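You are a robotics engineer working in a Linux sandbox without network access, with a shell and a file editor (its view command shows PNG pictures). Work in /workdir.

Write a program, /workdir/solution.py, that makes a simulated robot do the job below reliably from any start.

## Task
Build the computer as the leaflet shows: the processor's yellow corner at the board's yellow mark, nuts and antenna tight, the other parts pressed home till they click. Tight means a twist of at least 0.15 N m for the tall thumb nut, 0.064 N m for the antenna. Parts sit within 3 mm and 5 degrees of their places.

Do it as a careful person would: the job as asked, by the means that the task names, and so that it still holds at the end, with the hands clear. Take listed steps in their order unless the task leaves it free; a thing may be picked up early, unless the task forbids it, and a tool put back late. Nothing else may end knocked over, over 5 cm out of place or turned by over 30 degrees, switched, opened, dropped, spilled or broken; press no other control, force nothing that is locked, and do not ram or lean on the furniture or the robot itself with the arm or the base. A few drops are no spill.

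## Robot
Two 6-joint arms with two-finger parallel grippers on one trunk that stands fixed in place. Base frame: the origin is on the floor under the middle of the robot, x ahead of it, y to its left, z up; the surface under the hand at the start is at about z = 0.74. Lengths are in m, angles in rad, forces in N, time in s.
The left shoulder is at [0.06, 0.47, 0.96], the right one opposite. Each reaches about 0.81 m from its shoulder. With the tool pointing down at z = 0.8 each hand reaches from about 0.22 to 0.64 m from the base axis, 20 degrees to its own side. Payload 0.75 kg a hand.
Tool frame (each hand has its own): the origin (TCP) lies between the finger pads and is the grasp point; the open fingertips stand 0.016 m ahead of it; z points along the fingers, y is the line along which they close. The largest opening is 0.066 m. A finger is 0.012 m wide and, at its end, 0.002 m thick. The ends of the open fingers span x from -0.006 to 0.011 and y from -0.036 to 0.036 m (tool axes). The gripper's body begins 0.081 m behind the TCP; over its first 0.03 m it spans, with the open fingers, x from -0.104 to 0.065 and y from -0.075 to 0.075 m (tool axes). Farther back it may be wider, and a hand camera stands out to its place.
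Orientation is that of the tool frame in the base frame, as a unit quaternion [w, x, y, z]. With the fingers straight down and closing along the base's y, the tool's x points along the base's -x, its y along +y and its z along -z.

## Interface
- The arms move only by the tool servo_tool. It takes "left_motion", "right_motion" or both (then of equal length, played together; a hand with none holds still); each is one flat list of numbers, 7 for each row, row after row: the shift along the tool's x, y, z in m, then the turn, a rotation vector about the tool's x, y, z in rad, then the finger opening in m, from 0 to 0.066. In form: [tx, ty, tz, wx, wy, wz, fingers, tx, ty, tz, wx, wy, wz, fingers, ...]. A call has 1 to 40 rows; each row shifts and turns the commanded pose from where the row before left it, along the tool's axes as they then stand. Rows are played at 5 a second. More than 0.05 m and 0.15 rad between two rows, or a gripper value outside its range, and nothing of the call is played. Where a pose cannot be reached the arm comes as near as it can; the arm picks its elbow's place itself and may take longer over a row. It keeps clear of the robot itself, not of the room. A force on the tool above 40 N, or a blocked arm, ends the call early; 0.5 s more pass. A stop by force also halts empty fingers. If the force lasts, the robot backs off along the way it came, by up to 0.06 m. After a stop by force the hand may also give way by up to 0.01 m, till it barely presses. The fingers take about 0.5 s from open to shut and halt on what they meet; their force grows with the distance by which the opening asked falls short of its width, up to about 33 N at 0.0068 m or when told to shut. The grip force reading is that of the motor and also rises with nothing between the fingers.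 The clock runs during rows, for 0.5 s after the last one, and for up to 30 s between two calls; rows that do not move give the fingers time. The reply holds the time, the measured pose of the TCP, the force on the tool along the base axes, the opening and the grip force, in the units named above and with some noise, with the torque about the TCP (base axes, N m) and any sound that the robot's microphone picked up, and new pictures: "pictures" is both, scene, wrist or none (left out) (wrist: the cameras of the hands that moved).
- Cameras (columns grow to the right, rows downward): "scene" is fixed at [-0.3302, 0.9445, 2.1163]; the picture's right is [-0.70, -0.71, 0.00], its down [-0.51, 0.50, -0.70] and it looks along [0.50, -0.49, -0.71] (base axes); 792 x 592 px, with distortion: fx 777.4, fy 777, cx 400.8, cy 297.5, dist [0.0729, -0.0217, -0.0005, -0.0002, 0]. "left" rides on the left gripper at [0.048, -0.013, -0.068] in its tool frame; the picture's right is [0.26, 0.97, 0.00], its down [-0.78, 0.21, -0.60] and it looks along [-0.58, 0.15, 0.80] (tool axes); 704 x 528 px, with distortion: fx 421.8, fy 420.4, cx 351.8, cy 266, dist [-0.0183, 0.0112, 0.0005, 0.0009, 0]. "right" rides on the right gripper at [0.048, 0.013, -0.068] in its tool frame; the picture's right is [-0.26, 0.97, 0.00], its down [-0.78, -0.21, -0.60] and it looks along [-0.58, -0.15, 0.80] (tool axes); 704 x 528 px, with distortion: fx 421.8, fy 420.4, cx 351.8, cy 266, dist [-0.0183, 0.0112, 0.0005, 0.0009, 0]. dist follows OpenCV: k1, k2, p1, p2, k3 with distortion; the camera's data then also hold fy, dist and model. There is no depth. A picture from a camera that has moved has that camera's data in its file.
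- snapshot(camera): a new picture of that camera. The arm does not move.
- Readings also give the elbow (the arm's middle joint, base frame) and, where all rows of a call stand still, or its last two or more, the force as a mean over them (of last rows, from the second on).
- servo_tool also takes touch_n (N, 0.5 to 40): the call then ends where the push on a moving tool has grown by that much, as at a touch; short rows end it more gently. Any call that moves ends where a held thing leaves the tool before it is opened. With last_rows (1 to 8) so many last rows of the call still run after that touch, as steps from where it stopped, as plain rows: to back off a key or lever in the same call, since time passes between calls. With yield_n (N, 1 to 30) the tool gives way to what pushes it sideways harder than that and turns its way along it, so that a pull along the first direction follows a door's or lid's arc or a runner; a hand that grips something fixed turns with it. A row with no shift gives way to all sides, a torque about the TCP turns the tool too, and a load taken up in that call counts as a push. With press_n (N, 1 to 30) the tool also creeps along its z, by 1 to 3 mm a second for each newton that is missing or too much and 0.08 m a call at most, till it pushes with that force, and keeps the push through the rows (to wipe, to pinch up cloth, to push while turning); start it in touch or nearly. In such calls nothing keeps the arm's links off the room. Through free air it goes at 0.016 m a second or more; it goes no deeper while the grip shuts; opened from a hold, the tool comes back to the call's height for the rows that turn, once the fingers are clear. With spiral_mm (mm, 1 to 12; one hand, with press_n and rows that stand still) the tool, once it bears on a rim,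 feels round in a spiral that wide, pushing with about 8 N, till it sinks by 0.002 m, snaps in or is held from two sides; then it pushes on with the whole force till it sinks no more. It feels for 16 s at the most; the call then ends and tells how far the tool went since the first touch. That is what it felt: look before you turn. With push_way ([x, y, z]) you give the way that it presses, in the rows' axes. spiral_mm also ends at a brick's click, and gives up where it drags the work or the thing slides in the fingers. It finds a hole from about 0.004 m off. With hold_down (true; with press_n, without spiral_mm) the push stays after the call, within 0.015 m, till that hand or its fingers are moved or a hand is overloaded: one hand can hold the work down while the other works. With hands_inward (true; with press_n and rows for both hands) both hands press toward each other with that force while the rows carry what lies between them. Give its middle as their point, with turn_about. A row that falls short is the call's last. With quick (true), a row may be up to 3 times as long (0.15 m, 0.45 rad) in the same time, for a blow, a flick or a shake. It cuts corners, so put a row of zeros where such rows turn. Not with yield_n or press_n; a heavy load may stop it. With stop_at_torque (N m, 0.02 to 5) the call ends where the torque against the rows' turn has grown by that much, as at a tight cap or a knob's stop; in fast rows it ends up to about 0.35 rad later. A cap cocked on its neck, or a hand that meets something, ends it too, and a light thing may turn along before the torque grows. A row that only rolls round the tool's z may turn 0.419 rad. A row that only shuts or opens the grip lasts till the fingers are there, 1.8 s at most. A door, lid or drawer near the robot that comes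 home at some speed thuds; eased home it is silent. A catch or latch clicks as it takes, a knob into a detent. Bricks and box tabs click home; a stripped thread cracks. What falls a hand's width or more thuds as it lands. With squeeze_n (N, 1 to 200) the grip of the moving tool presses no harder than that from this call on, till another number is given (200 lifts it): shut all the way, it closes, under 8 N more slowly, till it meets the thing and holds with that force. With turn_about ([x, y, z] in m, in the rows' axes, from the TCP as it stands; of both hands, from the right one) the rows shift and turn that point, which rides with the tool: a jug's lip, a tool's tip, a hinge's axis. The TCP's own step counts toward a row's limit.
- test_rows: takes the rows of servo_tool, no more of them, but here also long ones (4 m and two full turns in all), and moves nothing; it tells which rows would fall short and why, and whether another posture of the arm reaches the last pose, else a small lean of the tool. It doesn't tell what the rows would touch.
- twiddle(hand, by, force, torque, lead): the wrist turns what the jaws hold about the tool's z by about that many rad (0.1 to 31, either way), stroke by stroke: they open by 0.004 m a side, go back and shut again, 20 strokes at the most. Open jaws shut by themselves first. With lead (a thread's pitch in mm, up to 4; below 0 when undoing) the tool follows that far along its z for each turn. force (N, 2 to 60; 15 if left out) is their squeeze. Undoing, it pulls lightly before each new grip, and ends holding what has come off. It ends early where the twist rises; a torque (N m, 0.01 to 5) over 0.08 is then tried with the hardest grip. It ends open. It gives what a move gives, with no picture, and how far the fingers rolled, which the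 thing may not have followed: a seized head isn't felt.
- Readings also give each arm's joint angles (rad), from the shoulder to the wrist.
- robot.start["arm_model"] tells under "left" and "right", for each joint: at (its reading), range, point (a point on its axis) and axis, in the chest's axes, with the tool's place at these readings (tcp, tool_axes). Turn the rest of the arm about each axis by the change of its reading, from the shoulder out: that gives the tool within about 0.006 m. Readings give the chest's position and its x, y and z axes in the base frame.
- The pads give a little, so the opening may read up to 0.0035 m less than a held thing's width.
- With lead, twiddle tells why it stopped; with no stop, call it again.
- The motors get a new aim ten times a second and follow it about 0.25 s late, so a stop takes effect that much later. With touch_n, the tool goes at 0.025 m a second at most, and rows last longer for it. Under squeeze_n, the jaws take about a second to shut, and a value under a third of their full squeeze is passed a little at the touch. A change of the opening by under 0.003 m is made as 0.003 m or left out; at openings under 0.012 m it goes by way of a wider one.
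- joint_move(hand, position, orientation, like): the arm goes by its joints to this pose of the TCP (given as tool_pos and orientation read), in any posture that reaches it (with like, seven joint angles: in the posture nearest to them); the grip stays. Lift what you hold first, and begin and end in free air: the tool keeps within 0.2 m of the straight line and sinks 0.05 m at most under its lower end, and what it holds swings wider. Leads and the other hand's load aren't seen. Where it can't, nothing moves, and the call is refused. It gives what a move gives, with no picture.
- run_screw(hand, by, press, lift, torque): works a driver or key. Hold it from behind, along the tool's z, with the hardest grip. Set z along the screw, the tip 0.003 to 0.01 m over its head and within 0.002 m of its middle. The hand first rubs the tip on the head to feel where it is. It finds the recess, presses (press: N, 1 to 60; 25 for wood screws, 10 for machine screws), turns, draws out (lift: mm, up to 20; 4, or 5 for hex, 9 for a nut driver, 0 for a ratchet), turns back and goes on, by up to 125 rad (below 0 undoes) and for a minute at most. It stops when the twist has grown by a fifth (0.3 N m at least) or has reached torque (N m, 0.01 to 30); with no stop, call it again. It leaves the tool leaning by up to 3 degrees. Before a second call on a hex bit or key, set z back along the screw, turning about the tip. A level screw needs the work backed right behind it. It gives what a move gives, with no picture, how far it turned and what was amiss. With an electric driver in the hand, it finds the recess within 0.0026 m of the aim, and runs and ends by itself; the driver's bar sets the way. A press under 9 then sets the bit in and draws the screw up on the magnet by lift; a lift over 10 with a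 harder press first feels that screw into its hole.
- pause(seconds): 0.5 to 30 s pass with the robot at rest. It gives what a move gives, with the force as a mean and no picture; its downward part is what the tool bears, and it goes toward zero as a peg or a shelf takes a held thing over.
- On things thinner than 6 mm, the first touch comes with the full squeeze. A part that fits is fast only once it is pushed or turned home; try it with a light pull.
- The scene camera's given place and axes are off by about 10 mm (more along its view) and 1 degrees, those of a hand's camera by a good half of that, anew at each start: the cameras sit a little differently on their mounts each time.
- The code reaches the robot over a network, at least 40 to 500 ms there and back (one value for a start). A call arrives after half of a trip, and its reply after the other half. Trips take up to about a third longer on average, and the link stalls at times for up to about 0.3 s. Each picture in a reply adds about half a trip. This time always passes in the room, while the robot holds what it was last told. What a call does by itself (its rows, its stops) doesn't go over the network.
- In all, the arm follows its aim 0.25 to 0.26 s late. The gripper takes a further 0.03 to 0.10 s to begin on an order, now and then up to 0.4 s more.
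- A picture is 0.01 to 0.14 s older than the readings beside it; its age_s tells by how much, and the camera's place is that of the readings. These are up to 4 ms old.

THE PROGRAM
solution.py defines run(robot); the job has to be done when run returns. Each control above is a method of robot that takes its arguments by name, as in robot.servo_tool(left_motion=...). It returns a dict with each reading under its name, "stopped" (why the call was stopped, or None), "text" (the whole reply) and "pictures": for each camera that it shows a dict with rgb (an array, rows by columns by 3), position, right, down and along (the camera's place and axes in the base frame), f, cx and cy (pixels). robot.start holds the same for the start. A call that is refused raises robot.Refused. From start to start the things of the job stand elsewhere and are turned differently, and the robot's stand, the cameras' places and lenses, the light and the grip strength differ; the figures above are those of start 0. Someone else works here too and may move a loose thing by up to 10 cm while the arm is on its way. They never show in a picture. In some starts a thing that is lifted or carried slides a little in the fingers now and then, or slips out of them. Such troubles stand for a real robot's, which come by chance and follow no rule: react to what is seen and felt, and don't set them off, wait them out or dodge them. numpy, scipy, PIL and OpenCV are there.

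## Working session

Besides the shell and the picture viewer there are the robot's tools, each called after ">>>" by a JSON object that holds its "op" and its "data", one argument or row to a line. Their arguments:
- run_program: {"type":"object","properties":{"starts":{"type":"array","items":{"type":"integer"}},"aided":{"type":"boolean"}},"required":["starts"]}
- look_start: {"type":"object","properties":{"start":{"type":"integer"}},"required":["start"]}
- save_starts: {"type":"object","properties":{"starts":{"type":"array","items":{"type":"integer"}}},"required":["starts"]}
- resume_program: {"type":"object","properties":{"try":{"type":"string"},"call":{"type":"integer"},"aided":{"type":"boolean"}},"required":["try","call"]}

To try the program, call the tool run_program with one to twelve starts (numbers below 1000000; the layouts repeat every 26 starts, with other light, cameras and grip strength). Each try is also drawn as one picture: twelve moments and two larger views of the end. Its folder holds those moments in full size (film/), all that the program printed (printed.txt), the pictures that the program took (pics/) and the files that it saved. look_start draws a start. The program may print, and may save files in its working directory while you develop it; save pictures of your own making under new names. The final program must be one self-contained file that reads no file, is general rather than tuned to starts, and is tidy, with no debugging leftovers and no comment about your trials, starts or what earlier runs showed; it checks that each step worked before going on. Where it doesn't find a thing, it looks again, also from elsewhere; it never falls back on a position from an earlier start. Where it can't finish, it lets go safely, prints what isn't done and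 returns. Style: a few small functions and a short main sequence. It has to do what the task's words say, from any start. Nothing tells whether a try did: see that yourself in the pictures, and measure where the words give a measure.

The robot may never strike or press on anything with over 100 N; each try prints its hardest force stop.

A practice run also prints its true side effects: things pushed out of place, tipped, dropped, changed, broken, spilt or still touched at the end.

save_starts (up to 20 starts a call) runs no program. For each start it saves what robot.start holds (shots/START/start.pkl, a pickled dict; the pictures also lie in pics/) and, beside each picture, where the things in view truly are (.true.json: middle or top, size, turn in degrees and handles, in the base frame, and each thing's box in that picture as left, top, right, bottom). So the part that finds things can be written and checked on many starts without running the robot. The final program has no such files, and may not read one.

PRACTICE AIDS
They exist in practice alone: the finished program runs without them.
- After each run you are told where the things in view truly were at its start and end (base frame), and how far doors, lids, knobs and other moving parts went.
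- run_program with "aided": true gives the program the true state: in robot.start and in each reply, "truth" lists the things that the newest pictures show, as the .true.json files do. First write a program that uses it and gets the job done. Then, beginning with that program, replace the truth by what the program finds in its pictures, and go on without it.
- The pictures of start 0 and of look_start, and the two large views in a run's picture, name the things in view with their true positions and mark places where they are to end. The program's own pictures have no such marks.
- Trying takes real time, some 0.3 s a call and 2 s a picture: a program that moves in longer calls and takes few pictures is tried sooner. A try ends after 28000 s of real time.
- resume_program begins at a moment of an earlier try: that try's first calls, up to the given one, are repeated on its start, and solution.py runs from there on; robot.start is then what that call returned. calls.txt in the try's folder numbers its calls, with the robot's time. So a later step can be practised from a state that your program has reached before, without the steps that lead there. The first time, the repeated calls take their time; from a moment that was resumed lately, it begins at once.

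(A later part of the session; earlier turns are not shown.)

View /workdir/dev/s.png

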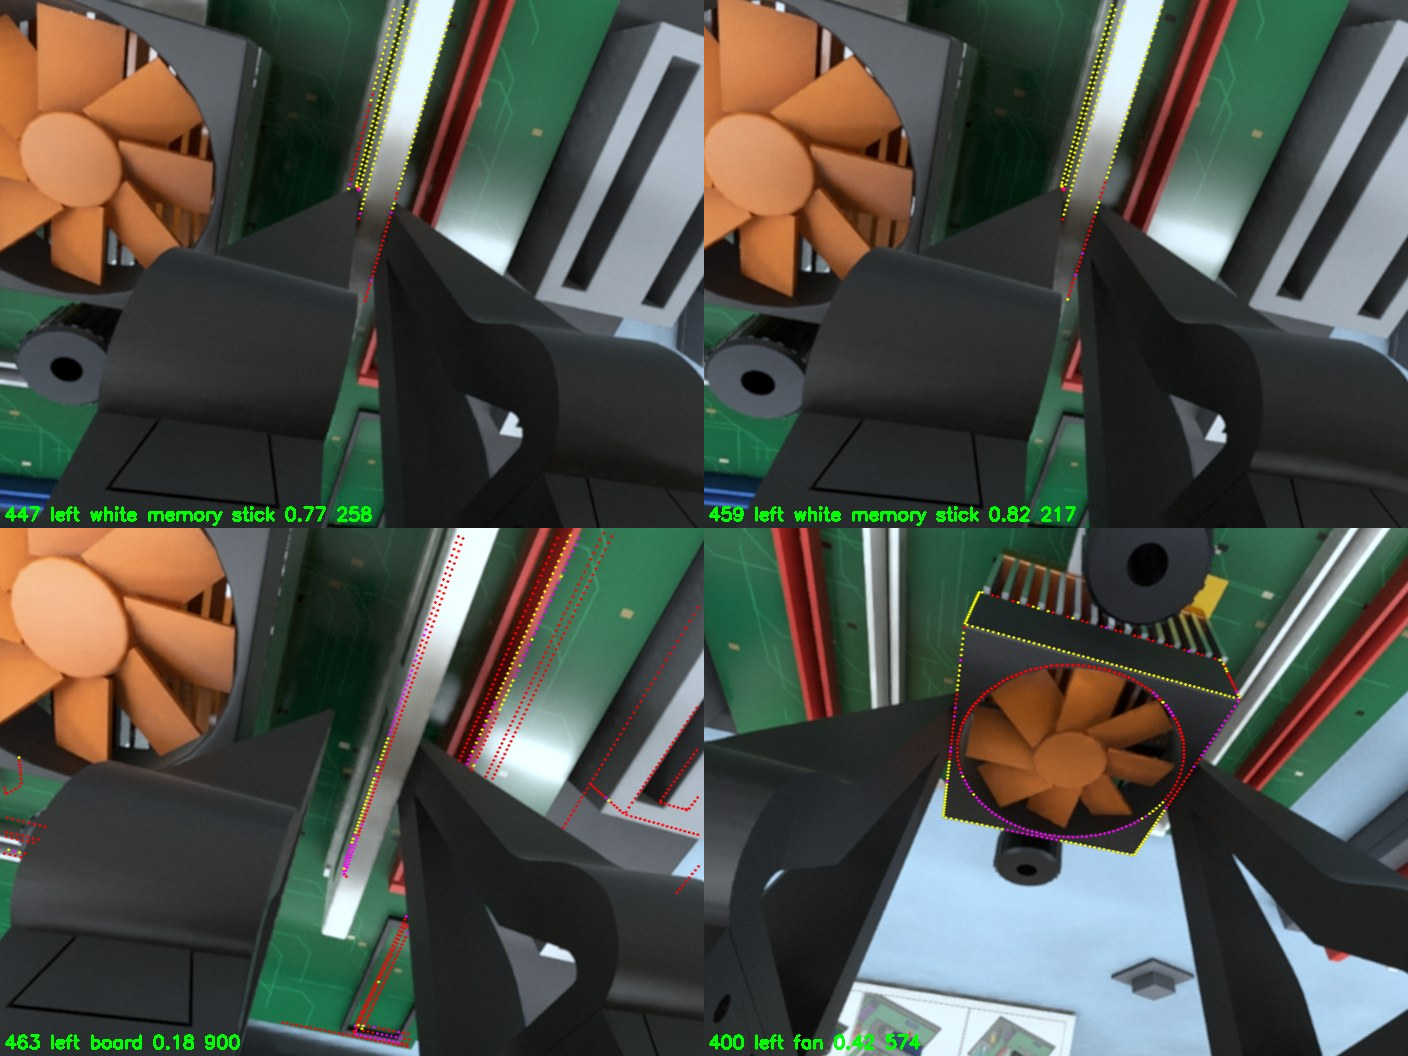

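```bash
cd /workdir && ls src dev && wc -l src/*.py dev/*.py && cat src/a_geometry.py src/b_solids.py
```

```text
dev:
ba0.py
base0.py
base1.py
bl.pkl
board.pkl
cal0.py
cal1.pkl
cal1.py
cal2.py
cam.py
debug.py
dry.py
fake.py
fing.pkl
fing0.py
fing2.pkl
fr.py
fr2.py
fr3.py
ims.py
kin.py
lay.pkl
lay.py
lib.py
m
make.py
mboard.py
mboard2.py
mboard3.py
mfing.py
mpart.py
obs_board.pkl
p4.py
p5.py
pics.py
plan_plot.py
plot.py
reach0.py
s.png
s2.png
setup0.py
sheet.py
steps.py
t.py
x1.py
x2.py
x3.py
x4.py
x5.py
x6.py
x7.py
x8.py

src:
a_geometry.py
b_solids.py
c_parts.py
d_vision.py
e_belief.py
f_arms.py
g_moves.py
h_desk.py
i_skills.py
    81 src/a_geometry.py
    83 src/b_solids.py
   134 src/c_parts.py
   234 src/d_vision.py
    77 src/e_belief.py
   169 src/f_arms.py
    82 src/g_moves.py
    83 src/h_desk.py
   178 src/i_skills.py
    23 dev/ba0.py
    31 dev/base0.py
    42 dev/base1.py
    31 dev/cal0.py
    22 dev/cal1.py
    22 dev/cal2.py
    13 dev/cam.py
    45 dev/debug.py
     5 dev/dry.py
    30 dev/fake.py
    20 dev/fing0.py
    14 dev/fr.py
     8 dev/fr2.py
    12 dev/fr3.py
     8 dev/ims.py
    31 dev/kin.py
    26 dev/lay.py
    69 dev/lib.py
    16 dev/make.py
    36 dev/mboard.py
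     9 dev/mboard2.py
    17 dev/mboard3.py
    33 dev/mfing.py
    48 dev/mpart.py
     5 dev/p4.py
     9 dev/p5.py
     8 dev/pics.py
    13 dev/plan_plot.py
    11 dev/plot.py
    19 dev/reach0.py
    27 dev/setup0.py
    14 dev/sheet.py
    11 dev/steps.py
    17 dev/t.py
    44 dev/x1.py
    29 dev/x2.py
    33 dev/x3.py
    16 dev/x4.py
    11 dev/x5.py
    20 dev/x6.py
    20 dev/x7.py
     4 dev/x8.py
  2043 total
"""Builds the toy computer of the leaflet with two soft arms and their hand cameras.

Every part, the board and the fingers are known as 3D shapes. Fitting their edges to the hand
camera's pictures tells where a part stands, how it sits in the fingers and where its seat is.
"""
import copy
import itertools

import cv2
import numpy as np
from scipy.spatial.transform import Rotation

MM, DEG = 1e-3, np.pi / 180
TABLE_Z = 0.74
X, Y, Z = np.eye(3)
norm = np.linalg.norm


# ---------------------------------------------------------------- poses

def rot(vector):
    return cv2.Rodrigues(np.asarray(vector, float))[0]


def rotvec(R):
    return Rotation.from_matrix(R[:3, :3]).as_rotvec()


def pose(R=np.eye(3), p=(0, 0, 0)):
    T = np.eye(4)
    T[:3, :3], T[:3, 3] = R, p
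    return T


def shift(x=0.0, y=0.0, z=0.0):
    return pose(p=(x, y, z))


def turn(axis, angle):
    return pose(rot(axis * angle))


def inv(T):
    return pose(T[:3, :3].T, -T[:3, :3].T @ T[:3, 3])


def apply(T, points):
    return np.asarray(points) @ T[:3, :3].T + T[:3, 3]


def twist_of(T):
    return np.r_[T[:3, 3], rotvec(T)]


def moved(T, twist):
    """T shifted and turned along its own axes."""
    return T @ pose(rot(twist[3:]), twist[:3])


def adjoint(T):
    """Maps a small twist in T's own axes to the same motion in the axes that T is given in."""
    R, p = T[:3, :3], T[:3, 3]
    return np.block([[R, np.cross(p, R.T).T], [np.zeros((3, 3)), R]])


def yaw_of(T):
    return np.arctan2(T[1, 0] - T[0, 1], T[0, 0] + T[1, 1])


def on_table(x, y, yaw, z=0.0):
    return shift(x, y, TABLE_Z + z) @ turn(Z, yaw)


def wrap(angle, period=2 * np.pi):
    return (angle + period / 2) % period - period / 2


def spread(mm, degrees):
    """Standard deviations of a twist, one column for each of its six ways."""
    return np.diag(np.r_[np.ones(3) * mm * MM, np.ones(3) * degrees * DEG])


# ---------------------------------------------------------------- shapes

class Solid:
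    """A convex piece between two rings of corners (mm), with a colour."""

    def __init__(self, lower, upper, colour, sharp=True):
        lower, upper = np.array(lower, float) * MM, np.array(upper, float) * MM
        n = len(lower)
        ring, after = np.arange(n), (np.arange(n) + 1) % n
        self.corners, self.colour, self.sharp = np.r_[lower, upper], np.array(colour, float), sharp
        sides = np.cross(upper[after] - lower, upper - lower[after])
        caps = [np.cross(c - c[0], c[after] - c[0]).sum(0) for c in (lower, upper)]
        normals = np.r_[sides, caps]
        middles = np.r_[(lower + upper + lower[after] + upper[after]) / 4, [lower.mean(0), upper.mean(0)]]
        normals *= np.sign(np.sum(normals * (middles - self.corners.mean(0)), 1))[:, None]
        self.normals = normals / norm(normals, axis=1)[:, None]
        self.offsets = np.sum(self.normals * middles, 1)
        self.edges = self.corners[np.r_[np.c_[ring, after], np.c_[ring, after] + n, np.c_[after, after + n]]]
        self.edge_faces = np.r_[np.c_[ring, ring * 0 + n], np.c_[ring, ring * 0 + n + 1], np.c_[ring, after]]

    def placed(self, T):
        twin = copy.copy(self)
        twin.corners, twin.edges, twin.normals = apply(T, self.corners), apply(T, self.edges), self.normals @ T[:3, :3].T
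        twin.offsets = self.offsets + twin.normals @ T[:3, 3]
        return twin


def prism(outline, z, colour, taper=1.0, sharp=True):
    outline = np.array(outline, float)
    top = outline.mean(0) + (outline - outline.mean(0)) * taper
    return Solid([(*p, z[0]) for p in outline], [(*p, z[1]) for p in top], colour, sharp)


def box(x, y, z, colour, sharp=True):
    """Each extent is a pair (from, to), or a half size about zero."""
    x, y = [(-e, e) if np.isscalar(e) else e for e in (x, y)]
    return prism([(x[0], y[0]), (x[1], y[0]), (x[1], y[1]), (x[0], y[1])], z, colour, sharp=sharp)


def post(x, y, radius, z, colour, taper=1.0, sides=20, sharp=True):
    a = np.arange(sides) * 2 * np.pi / sides
    return prism(np.c_[x + radius * np.cos(a), y + radius * np.sin(a)], z, colour, taper, sharp)


def frame(x, y, inner, outer, z, colour, floor=None):
    """Four walls round a pocket, whose bottom may have a colour of its own."""
    (a, b), (c, d) = inner, outer
    pieces = [((-c, -a), (-d, d)), ((a, c), (-d, d)), ((-a, a), (-d, -b)), ((-a, a), (b, d))]
    walls = [box(np.add(u, x), np.add(v, y), z, colour) for u, v in pieces]
    return walls + ([box((x - a, x + a), (y - b, y + b), (z[0], z[1] - 2.5), floor, False)] if floor else [])


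def pierced(x, radius, half, z, colour, sides=16):
    """A plate with a round hole in its middle."""
    a = np.arange(sides + 1) * 2 * np.pi / sides
    rays = np.c_[np.cos(a), np.sin(a)]
    inner, outer = rays * radius + (x, 0), rays / np.abs(rays).max(1)[:, None] * half + (x, 0)
    return [prism([inner[k], outer[k], outer[k + 1], inner[k + 1]], z, colour) for k in range(sides)]


class Shape:
    """Solids that move together."""

    def __init__(self, solids):
        self.solids = solids
        self.first_face = first = np.cumsum([0] + [len(s.normals) for s in solids])[:-1]
        self.corners = np.concatenate([s.corners for s in solids])
        self.first_corner = np.cumsum([0] + [len(s.corners) for s in solids])[:-1]
        self.normals = np.concatenate([s.normals for s in solids])
        self.offsets = np.concatenate([s.offsets for s in solids])
        self.edges = np.concatenate([s.edges for s in solids])
        self.edge_faces = np.concatenate([s.edge_faces + k for s, k in zip(solids, first)])
        self.sharp = np.concatenate([[s.sharp] * len(s.edges) for s in solids])
        a, b = self.normals[self.edge_faces.T]
        self.smooth = np.sum(a * b, 1) > 0.8
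        self.low, self.high = self.corners.min(0), self.corners.max(0)


    def distance(self, points):
        """How far points lie outside the shape, at least."""
        beyond = points @ self.normals.T - self.offsets
        return np.maximum.reduceat(beyond, self.first_face, 1).min(1)
```

```bash
cd /workdir && cat src/c_parts.py src/d_vision.py
```

```text
# ---------------------------------------------------------------- the kit (mm; x away from the robot, y left)

TABLE, GREEN, GOLD, CREAM = (160, 192, 218), (50, 112, 76), (182, 155, 65), (235, 238, 225)
RED, WHITE, GREY, BLUE = (160, 58, 52), (215, 222, 222), (175, 190, 197), (53, 102, 175)
YELLOW, TRAY, CAGE, STEEL = (215, 190, 68), (78, 82, 88), (140, 150, 160), (195, 198, 200)
BLACK, BRASS, COPPER, ORANGE = (50, 53, 58), (115, 95, 35), (120, 72, 45), (185, 108, 55)
TEAL, PURPLE, SHROUD, DARK = (50, 145, 157), (112, 70, 175), (75, 82, 93), (22, 24, 26)
ALLOY = (160, 163, 163)
DECK, PCB, STUD = 9.8, 19.3, 46.0


def tint(colour, factor):
    return tuple(np.multiply(colour, factor))


def slot(x, y, inner, outer, colour):
    return frame(x, y, inner, outer, (PCB, PCB + 6.8), colour, tint(colour, 0.5))


def board():
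    solids = [box((-169.5, 79.5), (-181.5, 117.3), (2, DECK), TRAY), box((-162.5, 72.6), (-118.5, 110.1), (PCB - 1, PCB), GREEN),
              *frame(0, 0, (21, 21), (25, 25), (PCB, 24.9), CREAM), box(21, 21, (PCB, 22), tint(CREAM, 0.85)),
              box(18, 18, (22, 22.1), GOLD), prism([(-18.7, 35.2), (-35.2, 35.2), (-35.2, 18.7)], (PCB, PCB + 0.1), YELLOW),
              *slot(-90, 20, (2.6, 45.2), (4.5, 48.3), GREY), *slot(-150, 35, (2.6, 17.7), (4.5, 20.9), BLUE),
              *frame(-122, -96, (31.6, 11.7), (34.9, 13.9), (PCB, 21.9), BLACK),
              *frame(-80, -155, (2.9, 6.55), (7.9, 11.9), (DECK, 21.8), STEEL, DARK),
              post(-140, -155, 5.8, (DECK, 19.8), BRASS, sides=6), post(-140, -155, 2.85, (19.8, 26.9), BRASS)]
    for s in (-1, 1):
        solids += slot(-2, 58 * s, (66.1, 2.4), (69.3, 4.55), WHITE) + slot(-2, 81 * s, (66.1, 2.4), (69.3, 4.55), RED)
        solids += [post(STUD * s, 0, 4.9, (PCB, 27.3), tint(GREEN, 0.8)), post(STUD * s, 0, 4.9, (27.3, 27.4), STEEL),
                   post(STUD * s, 0, 3, (27.4, 41.3), STEEL)]
        solids += frame(20, -151.4 + 15.5 * s, (35.6, 4.65), (41.9, 11.9), (DECK, 31.9), CAGE, DARK)
    return solids + [box((-21.9, 61.9), (-155, -147.8), (DECK, 31.9), CAGE)]


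def processor():
    return [box(20, 20, (0, 2), GREEN), box(16.7, 16.7, (2, 5.9), tint(GREEN, 1.3), False), box(16.7, 16.7, (5.9, 6), ALLOY),
            prism([(-15.5, 15.5), (-4.3, 15.5), (-15.5, 4.3)], (6, 6.05), YELLOW)]


def pedestal():
    return [box(25, 25, (0, 3.8), TRAY), box(12, 12, (3.8, 16), tint(TRAY, 0.7), False)]


def cooler():
    solids = [box(28, 28, (0, 5.2), COPPER), box(26, 26, (5.2, 5.7), tint(COPPER, 0.5), False)]
    solids += [box(28, (y - 0.75, y + 0.75), (5.2, 28), ALLOY, abs(y) > 22) for y in np.linspace(-27.25, 27.25, 15)]
    for s in (-1, 1):
        solids += pierced(STUD * s, 3.9, (10, 11), (0, 3), ALLOY) + [box((28 * s, 36 * s), 11, (0, 3), ALLOY)]
    return solids


def nut():
    return [post(0, 0, 5.9, (0, 30), BLACK), post(0, 0, 10.4, (30, 40), BLACK), post(0, 0, 3, (40, 40.05), DARK)]


def fan():
    return [box(28, 28, (0, 16), BLACK), post(0, 0, 26.7, (16, 16.05), DARK, sides=32), post(0, 0, 22, (16.05, 16.1), ORANGE, sharp=False)]


def memory(colour):
    low, thick, near, far, under, over = F(6), 3.45, 5, 55, 20.3, 27.2
    labels = [box((near * s, far * s), thick + 0.15, (under, over), BLACK) for s in (-1, 1)]
    return [box(64.5, 0.8, (0, low), GOLD), box(66, thick, (low, 36), colour)] + labels


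def drive():
    return [box(35, 4, (0, 100), TEAL)]


def flash():
    plug = F(12.5)
    return [box(2.25, 6, (0, plug), STEEL), box(4.2, 9.2, (plug, 52), YELLOW)]


def antenna():
    collar, knee, rod = 12.3, 53, 6.7
    return [post(0, 0, 7.3, (0, collar), BRASS), post(0, 0, rod, (collar, knee), BLACK),
            post(0, 0, rod, (knee, 93), BLACK, 0.6)]


def heat_sink():
    base, fin = 6, 1.05
    fins = [box(31, (y - fin, y + fin), (base, 16), PURPLE) for y in np.linspace(fin - 11, 11 - fin, 5)]
    return fins + [box(31, 11, (0, base), PURPLE), box(30, 10, (base, 14), tint(PURPLE, 0.4), False)]


def graphics_card():
    low, front, back, end, under, over = F(7), -26, -3, 80, F(9), 73
    radius, apart, height = 29, 38, 39.5
    fans = [post(0, 0, radius, (0, 0.05), DARK, sides=28).placed(shift(front * MM, apart * s * MM, height * MM) @ turn(Y, -np.pi / 2)) for s in (-1, 1)]
    return fans + [box(0.8, 44, (0, low), GOLD), box(1.0, 80, (low, 75), tint(GREEN, 0.5)), box((front, back), end, (under, over), SHROUD)]


def sound_card():
    low, thick, end, under, over = F(7), 3.7, 34.5, F(18), 47.3
    return [box(0.8, 17, (0, low), GOLD), box(1.1, 50, (low, 56), BLUE), box(thick, end, (under, over), BLUE)]


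def rack(x, y, height):
    return [box(x, y, (0, height), TRAY)]


def memory_rack():
    return rack(75, 75, 20)


def drive_rack():
    return rack(43, 50, 22)


def holder():
    return rack(18, 55, 15)


def card_rack():
    return rack(55, 90, 26)


def hand(gap):
    """Fingers, rail, cameras and wrist in the tool frame."""
    def strut(tip, knee, y, z):
        rings = ((tip, (0, 1.8), 17.6), (knee, y, z))
        return [[(x[0], y[0], z), (x[0], y[1], z), (x[1], y[1], z), (x[1], y[0], z)] for x, y, z in rings]

    pieces = [(*strut((8.5, 2), (19.55, 9.95), (4.9, 27), -39), True), (*strut((-1.3, 3), (-25, -9.3), (6.4, 23.5), -48), True)]
    for knuckle in ([(19, -36.5), (25, -45), (27.5, -51), (27, -57), (21, -60), (10, -42)],
                    [(-22, -40), (-30, -51), (-30, -57), (-21, -60), (-8, -46)], [(-21, -58), (21, -58), (21, -82), (-21, -82)]):
        pieces.append(([(x, 5, z) for x, z in knuckle], [(x, 25, z) for x, z in knuckle], False))
    fingers = [Solid(*(np.array([a, b]) + (0, gap / MM / 2, 0)) * (1, s, 1), DARK, sharp) for a, b, sharp in pieces for s in (-1, 1)]
    body = [((-30, 24), 75, (-115, -81)), ((-104, -30), 25, (-160, -96)), ((-35, 35), 35, (-215, -115)), ((24, 62), 25, (-100, -86))]
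    return fingers + [box(*extents, DARK, False) for extents in body]

# ---------------------------------------------------------------- seeing

CHROMA = 2.0 * np.eye(3) - 1.0 / 3


class View:
    """One picture without its distortion. T is the camera's pose in the base frame."""

    def __init__(self, picture, T, gain=1.0, camera=None):
        self.T, self.camera = T, camera
        self.f, self.c = np.array([picture["f"], picture["fy"]]), np.array([picture["cx"], picture["cy"]])
        K = np.array([[self.f[0], 0, self.c[0]], [0, self.f[1], self.c[1]], [0, 0, 1]])
        self.size = np.array(picture["rgb"].shape[1::-1])
        maps = cv2.initUndistortRectifyMap(K, np.array(picture["dist"], float), None, K, tuple(self.size), cv2.CV_32F)
        rgb = cv2.remap(np.float32(picture["rgb"]), *maps, cv2.INTER_CUBIC, borderMode=cv2.BORDER_REPLICATE)
        self.rgb = np.float32(rgb * gain)
        self.blurs = {}

    def blurred(self, sigma):
        if sigma not in self.blurs:
            self.blurs[sigma] = cv2.GaussianBlur(self.rgb, (0, 0), sigma) @ np.float32(CHROMA)
        return self.blurs[sigma]

    def sample(self, pixels, sigma):
        flat = np.float32(pixels.reshape(len(pixels), -1, 2))
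        colours = cv2.remap(self.blurred(sigma), flat, None, cv2.INTER_LINEAR, borderMode=cv2.BORDER_REPLICATE)
        return colours.reshape(*pixels.shape[:-1], 3)

    def pixels(self, points):
        """Where points given in the camera's axes appear."""
        return points[..., :2] / np.maximum(points[..., 2:], 1e-3) * self.f + self.c

    def rays(self, pixels):
        return np.c_[(pixels - self.c) / self.f, np.ones(len(pixels))]

    def ground(self, pixels, height):
        """Where pixels lie on a level plane that far above the table."""
        rays = self.rays(pixels) @ self.T[:3, :3].T
        return self.T[:3, 3] + rays * ((TABLE_Z + height - self.T[2, 3]) / np.minimum(rays[:, 2], -1e-3))[:, None]

    def inside(self, pixels, margin=4):
        return np.all((pixels > margin) & (pixels < self.size - 1 - margin), -1)


def render(view, scene, pixels):
    """Nearness (1 / depth), colour and owner of what `scene`, pairs of shape and pose, shows at pixels."""
    rays = view.rays(pixels)
    near, owner = np.zeros(len(rays)), np.full(len(rays), -1)
    colour = np.tile(np.array(TABLE, float), (len(rays), 1))
    u, v = np.ascontiguousarray(pixels.T)
    for index, (shape, T) in enumerate(scene):
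        C = inv(view.T) @ T
        eye, corners = inv(C)[:3, 3], apply(C, shape.corners)
        seen = view.pixels(corners)
        low, high = np.minimum.reduceat(seen, shape.first_corner), np.maximum.reduceat(seen, shape.first_corner)
        shown = np.maximum.reduceat(corners[:, 2], shape.first_corner) > 0
        shown &= np.all((high > pixels.min(0)) & (low < pixels.max(0)), 1)
        for k in np.flatnonzero(shown):
            solid = shape.solids[k]
            mine = np.flatnonzero((u > low[k, 0]) & (u < high[k, 0]) & (v > low[k, 1]) & (v < high[k, 1]))
            room = solid.offsets - solid.normals @ eye
            front = room < 0
            if not len(mine) or not front.any():
                continue
            w = (solid.normals @ C[:3, :3].T / room[:, None]) @ rays[mine].T
            enter = w[front].min(0)
            hit = enter > np.maximum(w[~front].max(0), near[mine])
            up = (solid.normals[front] @ T[2, :3])[w[front][:, hit].argmin(0)]
            near[mine[hit]], owner[mine[hit]] = enter[hit], index
            colour[mine[hit]] = solid.colour * (0.68 + 0.32 * np.maximum(up, -0.5))[:, None]
    return near, colour, owner


class Edges:
    """Points on the visible edges of the first body of a scene, with the step in colour expected across them."""

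    def __init__(self, view, scene, spacing=4.0, most=900, margin=4):
        shape, T = scene[0]
        C = inv(view.T) @ T
        facing = (shape.offsets < shape.normals @ inv(C)[:3, 3])[shape.edge_faces].sum(1)
        ends = apply(C, shape.edges)
        ids = np.flatnonzero(shape.sharp & (facing > 0) & ~(shape.smooth & (facing == 2)))
        depth = np.maximum(ends[ids, :, 2].mean(1), 0.04)
        length = norm(ends[ids, 1] - ends[ids, 0], axis=1) / depth * view.f[0]
        count = np.clip(np.round(length / spacing), length > 1.5, 150).astype(int)
        along = (np.arange(count.sum()) - np.repeat(np.cumsum(count) - count, count) + 0.5) / np.repeat(count, count)
        ids = np.repeat(ids, count)
        way = ends[ids, 1] - ends[ids, 0]
        points = ends[ids, 0] + way * along[:, None]
        pixels = view.pixels(points)
        tangent = view.pixels(points + way * 1e-3) - pixels
        across = tangent[:, ::-1] * (-1, 1) / (norm(tangent, axis=1)[:, None] + 1e-12)
        keep = np.flatnonzero((points[:, 2] > 0.015) & view.inside(pixels, margin))
        step = np.zeros((len(points), 3))
        if len(keep):
            p, a = pixels[keep], across[keep]
            near, colour, owner = render(view, scene, np.r_[p, p + 1.2 * a, p - 1.2 * a])
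            near, colour, owner = near.reshape(3, -1), colour.reshape(3, -1, 3), owner.reshape(3, -1)
            step[keep] = (colour[1] - colour[2]) @ CHROMA
            clear = (near[0] * (points[keep, 2] - 0.2 * MM) < 1) & np.any(owner[1:] == 0, 0)
            keep = keep[clear & (norm(step[keep], axis=1) > 0.15 * colour[1:].mean((0, 2)) + 12)]
        if len(keep) > most:
            keep = keep[np.linspace(0, len(keep) - 1, most).astype(int)]
        self.points, self.across, self.step = apply(inv(C), points[keep]), across[keep], step[keep]
        self.ids, self.along, self.count = ids[keep], along[keep], len(keep)

    def response(self, change):
        """How well changes in colour (edge points first, colour last) agree with the expected steps."""
        size = norm(self.step, axis=1)
        along = np.einsum("n...c,nc->n...", change, np.float32(self.step / size[:, None]))
        agreement = along / (np.sqrt(np.einsum("...c,...c", change, change)) + 4)
        return (along.T / size).T * np.abs(agreement)

    def flow(self, view, C):
        """Pixels of the points with the body at C in the camera's axes, and their change per twist."""
        points = apply(C, self.points)
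        n = self.across * view.f / points[:, 2:]
        pull = np.c_[n, -np.sum(n * points[:, :2], 1) / points[:, 2]] @ C[:3, :3]
        return view.pixels(points), np.c_[pull, np.cross(self.points, pull)]

    def match(self, view, pixels, reach):
        """Distance across each edge to the best step in the picture, and how good that step is."""
        offsets = np.arange(-reach - 1.5, reach + 1.6, 0.5)
        line = view.sample(pixels[:, None] + self.across[:, None] * offsets[:, None], 0.7)
        offsets, score = offsets[2:-2], self.response(line[:, 4:] - line[:, :-4])
        left, middle, right = score[:, :-2], score[:, 1:-1], score[:, 2:]
        peaks = np.clip(middle / 0.22, 0, 1) * (middle >= left) * (middle > right)
        best = np.argmax((peaks + 0.3 * middle * (peaks > 0)) * np.exp(-0.5 * (offsets[1:-1] / reach) ** 2), 1)
        left, middle, right, peaks = [a[np.arange(self.count), best] for a in (left, middle, right, peaks)]
        fine = 0.25 * (left - right) / np.minimum(left - 2 * middle + right, -1e-6)
        return offsets[1:-1][best] + np.clip(fine, -0.25, 0.25), peaks * view.inside(pixels)


def search(view, scene, freedom, tries=1200):
    """The pose, within the spread `freedom` about its present one, at which the first body's edges fit best."""
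    T, rng = scene[0][1], np.random.default_rng(0)
    edges = Edges(view, scene, 5.0, 220, -30)
    if edges.count < 10:
        return T
    C = inv(view.T) @ T
    sways, ways = np.linalg.svd(edges.flow(view, C)[1] @ freedom / np.sqrt(edges.count), full_matrices=False)[1:]
    if norm(sways) < 1.2:
        return T
    freedom, pool, scale, width = freedom @ ways.T, np.zeros((1, 6)), np.ones(6), np.clip(norm(sways) / 3, 1.0, 12)
    while True:
        pool = np.r_[pool, pool[rng.integers(len(pool), size=tries)] + rng.normal(size=(tries, 6)) * scale * (sways > 0.5)]
        twists = pool @ freedom.T
        turned = C[:3, :3] @ Rotation.from_rotvec(twists[:, 3:]).as_matrix()
        points = (edges.points @ turned.reshape(-1, 3).T).reshape(edges.count, -1, 3) + apply(C, twists[:, :3])
        pixels, across = view.pixels(points), edges.across[:, None] * max(width, 1.2)
        sigma = max(0.7, round(width * 0.6))
        change = view.sample(pixels + across, sigma) - view.sample(pixels - across, sigma)
        score = np.clip(edges.response(change) / 0.4, -0.3, 1).mean(0) - 0.003 * np.sum(pool ** 2, 1)
        pool = pool[np.argsort(-score)[:20]]
        if width < 0.9:
            return moved(T, freedom @ pool[0])
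        scale = np.minimum(0.6, 1.2 * width / (sways + 1e-6))
        width, tries = width * 0.65, max(400, tries // 2)


def refine(view, scene, freedom, prior):
    """Fits the first body of the scene, which may leave `prior` by the twist freedom @ u with u ~ N(0, 1).

    Gives the share of its edge points that fit, their number, u and the covariance of u.
    """
    u = np.linalg.solve(freedom, twist_of(inv(prior) @ scene[0][1]))
    for step, reach in enumerate((4, 2.5, 1.5, 1.5)):
        edges = Edges(view, scene) if step % 2 == 0 else edges
        if not edges.count:
            return 0.0, 0, u, np.eye(6)
        pixels, flow = edges.flow(view, inv(view.T) @ scene[0][1])
        (distance, good), J, du = edges.match(view, pixels, reach), flow @ freedom, 0 * u
        for _ in range(6):
            weight = 0.5 * good / (1 + ((distance - J @ du) / (0.45 * reach)) ** 2) ** 2
            normal = J.T @ (J * weight[:, None]) + np.eye(6)
            du = np.linalg.solve(normal, J.T @ (weight * distance) - u)
        u = u + du
        scene[0] = (scene[0][0], moved(prior, freedom @ u))
    return np.mean(good * (np.abs(distance) < 1.2)), edges.count, u, np.linalg.inv(normal)


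def hues(rgb):
    """Colours in units in which about 1 is a clear difference, whatever the shade."""
    total = rgb.sum(-1) + 60
    return np.stack([np.log(total) / 0.4, (rgb[..., 0] - rgb[..., 1]) / total / 0.05, (rgb[..., 1] - rgb[..., 2]) / total / 0.05], -1)


def likeness(seen, expected):
    size = 1 + 0.2 * norm(expected[..., 1:], axis=-1)
    return np.exp(-0.5 * np.sum((seen - expected) ** 2, -1) / size ** 2)


def stencil(view, shape, T):
    """Points (in its own axes) that show a shape and the table round it, their hues and their weights."""
    corners = view.pixels(apply(inv(view.T) @ T, shape.corners))
    low, high = corners.min(0), corners.max(0)
    grid = np.stack(np.meshgrid(*np.linspace(low - 0.2 * (high - low), high + 0.2 * (high - low), 22).T), -1).reshape(-1, 2)
    near, colour, owner = render(view, [(shape, T)], grid)
    on = owner == 0
    points = np.where(on[:, None], apply(view.T, view.rays(grid) / np.maximum(near, 1e-3)[:, None]), view.ground(grid, 0))
    round_it = cv2.dilate(np.uint8(on).reshape(22, 22), np.ones((5, 5))).ravel() > on
    kind = np.unique(np.round(hues(colour) / 2), axis=0, return_inverse=True)[1].ravel()
    weight = on / np.sqrt(np.bincount(kind)[kind])
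    weight = 0.7 * weight / max(weight.sum(), 1e-9) + 0.3 * round_it / max(round_it.sum(), 1)
    keep = np.flatnonzero(weight)[::2]
    return apply(inv(T), points[keep]), hues(colour[keep]), weight[keep] / weight[keep].sum()


def spot(view, shape, yaws, scene, count=3):
    """The likeliest poses of a shape on the table by the colours of a picture, where `scene` hides nothing."""
    step = np.clip(np.min((shape.high - shape.low)[:2]) / 7, 4 * MM, 16 * MM)
    places = np.stack(np.meshgrid(np.arange(0.2, 0.9, step), np.arange(-0.7, 0.7, step), TABLE_Z), -1).reshape(-1, 3)
    pixels = view.pixels(apply(inv(view.T), places + (shape.high + shape.low) * Z / 2))
    places, pixels = places[view.inside(pixels)], pixels[view.inside(pixels)]
    colours = hues(cv2.GaussianBlur(view.rgb, (0, 0), 1.0))
    busy = cv2.dilate(np.uint8(likeness(colours, hues(np.array(TABLE))) < 0.6), np.ones((7, 7)))
    places = places[busy[tuple(np.int32(pixels).T[::-1])] > 0]
    grid = np.stack(np.meshgrid(*[np.arange(0, n, 4.0) for n in view.size]), -1)
    free = render(view, scene, grid.reshape(-1, 2))[2].reshape(grid.shape[:2]) < 0
    colours[..., 0] += 99 * (cv2.resize(np.uint8(free), tuple(view.size), interpolation=cv2.INTER_NEAREST) == 0)
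    cells, found = np.unique(np.round(places / 0.25), axis=0, return_inverse=True)[1].ravel(), []
    for here in (places[cells == k] for k in np.unique(cells)):
        for yaw in yaws:
            points, expected, weight = stencil(view, shape, on_table(*here.mean(0)[:2], yaw))
            pixels = view.pixels(apply(inv(view.T), points @ rot(Z * yaw).T) + (here @ view.T[:3, :3])[:, None])
            seen = cv2.remap(colours, np.float32(pixels), None, cv2.INTER_NEAREST, borderValue=99)
            score = (likeness(seen, np.float32(expected)) + 0.35 * (seen[..., 0] > 90)) @ weight
            found += [(score[k], *here[k, :2], yaw) for k in np.argsort(-score)[:30]]
    best = []
    for score, x, y, yaw in sorted(found, reverse=True):
        if len(best) < count and all(norm((x, y) - T[:2, 3]) > 4 * step or abs(wrap(yaw - yaw_of(T))) > 1 for _, T in best):
            best.append((score, on_table(x, y, yaw)))
    return best
```

```bash
cd /workdir && cat src/e_belief.py src/f_arms.py
```

```text
# ---------------------------------------------------------------- what is known, and how well

def planar(mm, degrees):
    return spread(np.array([mm, mm, 0]), np.array([0, 0, degrees]))


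class Body:
    """Something rigid whose pose `local` in the frame of its parent is estimated."""

    def __init__(self, world, name, solids=None):
        self.world, self.name, self.shape = world, name, solids and Shape(solids)
        self.parent = self.local = None
        self.slots = slice(len(world.cov), len(world.cov) + 6)
        world.cov = np.pad(world.cov, (0, 6))
        world.bodies.append(self)

    def put(self, parent, local, doubt):
        self.parent, self.local = parent, local
        self.world.cov[self.slots], self.world.cov[:, self.slots] = 0, 0
        self.loosen(doubt)

    def loosen(self, doubt):
        self.world.cov[self.slots, self.slots] += doubt @ doubt.T

    def correct(self, change):
        self.local = moved(self.local, change)

    def known(self):
        return self.local is not None and (self.parent is None or self.parent.known())

    def pose(self):
        return self.parent.pose() @ self.local if self.parent else self.local

    def jacobian(self):
        """Its twist, in its own axes, for a change of the whole estimate."""
        J = adjoint(inv(self.local)) @ self.parent.jacobian() if self.parent else np.zeros((6, len(self.world.cov)))
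        J[:, self.slots] += np.eye(6)
        return J

    def family(self):
        """The body and what stands in it or is held by it."""
        return [self] + [b for b in self.world.bodies if b.parent is self and b.shape and b.known()]

    def whole(self):
        return Shape(self.shape.solids + [s.placed(b.local) for b in self.family()[1:] for s in b.shape.solids])


class World:
    """A Kalman filter over the poses of all things, the arms' joint errors and the cameras' mounts."""

    def __init__(self):
        self.bodies, self.cov = [], np.zeros((0, 0))

    def scene(self, without=()):
        return [(b.shape, b.pose()) for b in self.bodies if b.shape and b.known() and b not in without]

    def fit(self, view, body, alone=False, least=0.35):
        """Learns from where a body's edges lie in a picture; gives the share of them that fit, or 0."""
        view.T, T = view.camera.pose(), body.pose()
        members = [body] if alone else body.family()
        scene = [(body.shape if alone else body.whole(), T)] + self.scene(members)
        J = body.jacobian() - adjoint(inv(T) @ view.T) @ view.camera.jacobian()
        blur = spread(0.1, 0.04)
        freedom = np.linalg.cholesky(J @ self.cov @ J.T + blur @ blur.T)
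        scene[0] = (scene[0][0], search(view, scene, freedom))
        share, count, u, left = refine(view, scene, freedom, T)
        DEBUG(view, scene, body, share, count, u)
        if share < least or count < 20 or norm(u) > 7:
            return 0.0
        gain = np.linalg.solve(freedom, J @ self.cov).T
        self.cov = self.cov - gain @ (np.eye(6) - left) @ gain.T
        for b in self.bodies:
            if b.local is not None:
                b.correct(gain[b.slots] @ u)
        return share


# ---------------------------------------------------------------- the arms

UPPER, FORE, PALM = np.array([0.05955, 0, 0.3]), 0.3, 0.1997
LIMITS = np.array([[-2.9, -1.7, 0.42, -2.9, 0.25, -2.98], [2.9, 1.2, 2.9, 2.9, 2.14, 2.98]])
LAG = np.array([[-0.7, -26, -1.5, -1, -0.5, 0], [0.7, 5, 1.5, 1, 0.5, 0]]) * 1e-3
STIFFNESS = np.array([280, 220, 450, 23, 107, 15])
OPEN = 0.066


def links(shoulder, q):
    """The tool's pose, and a point and the axis of each joint."""
    R, p, points, axes = np.eye(3), shoulder, [], []
    for axis, angle, reach in zip((Z, Y, Y, X, Y, X), q - (0, 0, np.pi / 2, 0, 0, 0), (0 * X, UPPER, FORE * X, 0 * X, 0 * X, PALM * X)):
        points.append(p)
        axes.append(R @ axis)
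        R = R @ rot(axis * angle)
        p = p + R @ reach
    return pose(R @ rot(Y * np.pi / 2), p), np.array(points), np.array(axes)


def joints(shoulder, T):
    """The joint angles for a pose of the tool; those of the stretched arm where it is too far."""
    w, upper = T[:3, 3] - PALM * T[:3, 2] - shoulder, norm(UPPER)
    bend = np.arccos(np.clip((w @ w - upper ** 2 - FORE ** 2) / (2 * upper * FORE), -1, 1))
    lean = np.arctan2(norm(w[:2]), w[2]) - np.arctan2(FORE * np.sin(bend), upper + FORE * np.cos(bend))
    waist, crook = np.arctan2(w[1], w[0]), np.arctan2(UPPER[0], UPPER[2])
    M = (rot(Z * waist) @ rot(Y * (lean + bend - np.pi / 2))).T @ T[:3, :3] @ rot(-Y * np.pi / 2)
    return np.array([waist, lean - crook, bend + crook, np.arctan2(M[1, 0], -M[2, 0]), np.arccos(np.clip(M[0, 0], -1, 1)),
                     np.arctan2(M[0, 1], M[0, 2])])


def pointing(heading, tilt=0.0):
    """A tool that points down, leaning by `tilt` toward `heading`, with its camera on the side away from there."""
    return turn(Z, heading) @ turn(Y, np.pi - tilt)


def camera_pose(picture):
    axes = np.array([picture["right"], picture["down"], picture["along"]]).T
    return pose(Rotation.from_matrix(axes).as_matrix(), picture["position"])


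class Arm(Body):
    """`q` are the joint readings, `errors` what they are off by, and `lag` how far the command is ahead of them."""

    def __init__(self, world, side):
        self.stand = Body(world, side)
        self.stand.put(None, np.eye(4), spread(1.5, 0.02))
        super().__init__(world, side, hand(OPEN))
        start, self.sign = world.robot.start, 1 if side == "left" else -1
        self.shoulder = np.add(start["chest position"], start["arm_model"][side]["point"][1])
        self.errors, self.lag, self.q, self.gap, self.grip = np.zeros(6), LAG.mean(0), None, OPEN, OPEN
        self.put(self.stand, np.eye(4), np.diag([1, 1, 1, 3.5, 2.5, 3.5]) * DEG)
        self.read(start)
        self.camera = Body(world, side)
        self.camera.put(self, inv(self.pose()) @ camera_pose(start["pictures"][side]), spread(4, 0.5))

    def read(self, reply):
        q = np.array(reply[self.name + "_joint angles"])[[0, 1, 3, 4, 5, 6]] * np.where([1, 0, 0, 1, 0, 1], -self.sign, 1)
        T = links(self.shoulder, q)[0]
        q = q + np.linalg.pinv(self.rates(q)[:3]) @ apply(inv(T), reply[self.name + "_tool_pos"])
        if self.q is not None:
            self.loosen(np.eye(6) * 0.05 * DEG * np.sqrt(np.abs(q - self.q).max()))
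        self.q, self.force = q, np.array(reply[self.name + "_ft_force"])
        if abs(reply[self.name + "_finger_gap"] - self.gap) > 0.15 * MM:
            self.gap = reply[self.name + "_finger_gap"]
            self.shape = Shape(hand(self.gap))

    def rates(self, q):
        """The tool's twist, in its own axes, for a turn of each joint."""
        T, points, axes = links(self.shoulder, q)
        return np.c_[np.cross(axes, T[:3, 3] - points) @ T[:3, :3], axes @ T[:3, :3]].T

    def pose(self, q=None):
        return self.stand.local @ links(self.shoulder, (self.q if q is None else q) + self.errors)[0]

    def jacobian(self):
        J = adjoint(inv(self.pose()) @ self.stand.local) @ self.stand.jacobian()
        J[:, self.slots] = self.rates(self.q + self.errors)
        return J

    def correct(self, change):
        self.errors = self.errors + change

    def angles(self, T):
        return joints(self.shoulder, inv(self.stand.local) @ T) - self.errors

    def reaches(self, T):
        q = self.angles(T)
        return bool(np.all((q > LIMITS[0]) & (q < LIMITS[1])))

    def play(self, path=(), rest=0, wiggle=0.0, **options):
        """Commands the joint angles of a path one after another, then stands still for `rest` rows.

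        The robot leaves out tiny changes of its aim; a wiggle of the wrist makes it take them up.
        """
        aims, q = [self.q + self.lag, *path], self.q
        if wiggle:
            aims += [aims[-1] + np.eye(6)[5] * wiggle, aims[-1]]
        poses = [links(self.shoulder, aim)[0] for aim in aims]
        steps = [twist_of(inv(a) @ b) for a, b in zip(poses, poses[1:])] + [np.zeros(6)] * rest
        for aim in aims:
            q = np.clip(q, aim - LAG[1], aim - LAG[0])
        self.lag = aims[-1] - q
        for first in range(0, len(steps), 40):
            rows = [float(v) for step in steps[first:first + 40] for v in (*step, self.grip)]
            reply = self.world.call("servo_tool", **{self.name + "_motion": rows}, **options)
            if reply["stopped"]:
                self.lag = self.lag * ("measured one" not in reply["stopped"])
                break
        return reply

    def rows_to(self, stops, pace=0.04, load=0.0):
        """The commands that lead through stops (joint angles), each joint ahead by what its friction and load cost."""
        path, q, aim = [], self.q, self.q + self.lag
        for stop in stops:
            goal = stop + load + np.where(np.abs(stop - q) < 0.001, np.clip(aim - q, *LAG), np.where(stop > q, LAG[1], LAG[0]))
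            poses = [links(self.shoulder, aim + (goal - aim) * k / 8)[0] for k in range(9)]
            longest = max(np.max(norm(twist_of(inv(a) @ b).reshape(2, 3), axis=1) / (pace, 0.135)) for a, b in zip(poses, poses[1:]))
            path += list(np.linspace(aim, goal, int(8 * longest) + 2)[1:])
            q, aim = stop, goal
        return path

    def line(self, target, spacing):
        T = self.pose()
        step = twist_of(inv(T) @ target)
        count = int(norm(step[:3]) / spacing) + 1
        return [self.angles(moved(T, step * k / count)) for k in range(1, count + 1)]

    def glide(self, target, pace=0.012, **options):
        """Moves the tool along a straight line."""
        return self.play(self.rows_to(self.line(target, pace), 1.5 * pace), **options)

    def bear(self, target, force=0.0, point=(0, 0, 0), pace=3 * MM, **options):
        """Heads for a pose against whatever is in the way, pushing down on `point` (tool axes) with a further force."""
        push = -force * self.pose()[2, :3]
        load = self.rates(self.q).T @ np.r_[push, np.cross(point, push)] / STIFFNESS
        path = self.rows_to([self.angles(target)], pace, load)
        reply = self.play(path, **{"rest": 2, **options})
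        if not reply["stopped"]:
            self.lag = path[-1] - self.q
        return reply

    def steer(self, target, point=(0, 0, 0), within=0.5 * MM, slack=1.5 * MM, tries=8):
        """Brings `point` (tool axes) to its place at the target pose, level `within` and in height within `slack`."""
        for _ in range(tries):
            T = self.pose()
            there = apply(T, point)
            weigh = np.diag(1 / np.r_[within, within, slack, [0.8 * DEG] * 3])
            error = weigh @ np.r_[apply(target, point) - there, rotvec(target @ inv(T))]
            DEBUG_STEER(self, error / np.diag(weigh))
            if norm(error) < 1.2:
                return True
            J = weigh @ adjoint(shift(*-there) @ T) @ self.rates(self.q + self.errors)
            change = np.linalg.lstsq(J * (1, 0, 1, 1, 1, 1), error, rcond=1e-6)[0]
            if norm(J @ change - error) > 0.7:
                change = np.linalg.lstsq(J, error, rcond=1e-6)[0]
            self.play(self.rows_to([self.q + change * (0.7 if norm(error) < 3 else 1)]), wiggle=0.04)
        return False

    def roll(self, angle, step=0.4, **options):
        """Turns the last joint alone to that angle."""
        aim = self.q + self.lag
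        return self.play(np.linspace(aim, np.r_[aim[:5], angle], int(abs(angle - aim[5]) / step) + 2)[1:], **options)

    def fingers(self, gap, **options):
        self.grip = float(np.clip(gap, 0, OPEN))
        return self.play(rest=3, **options)
```

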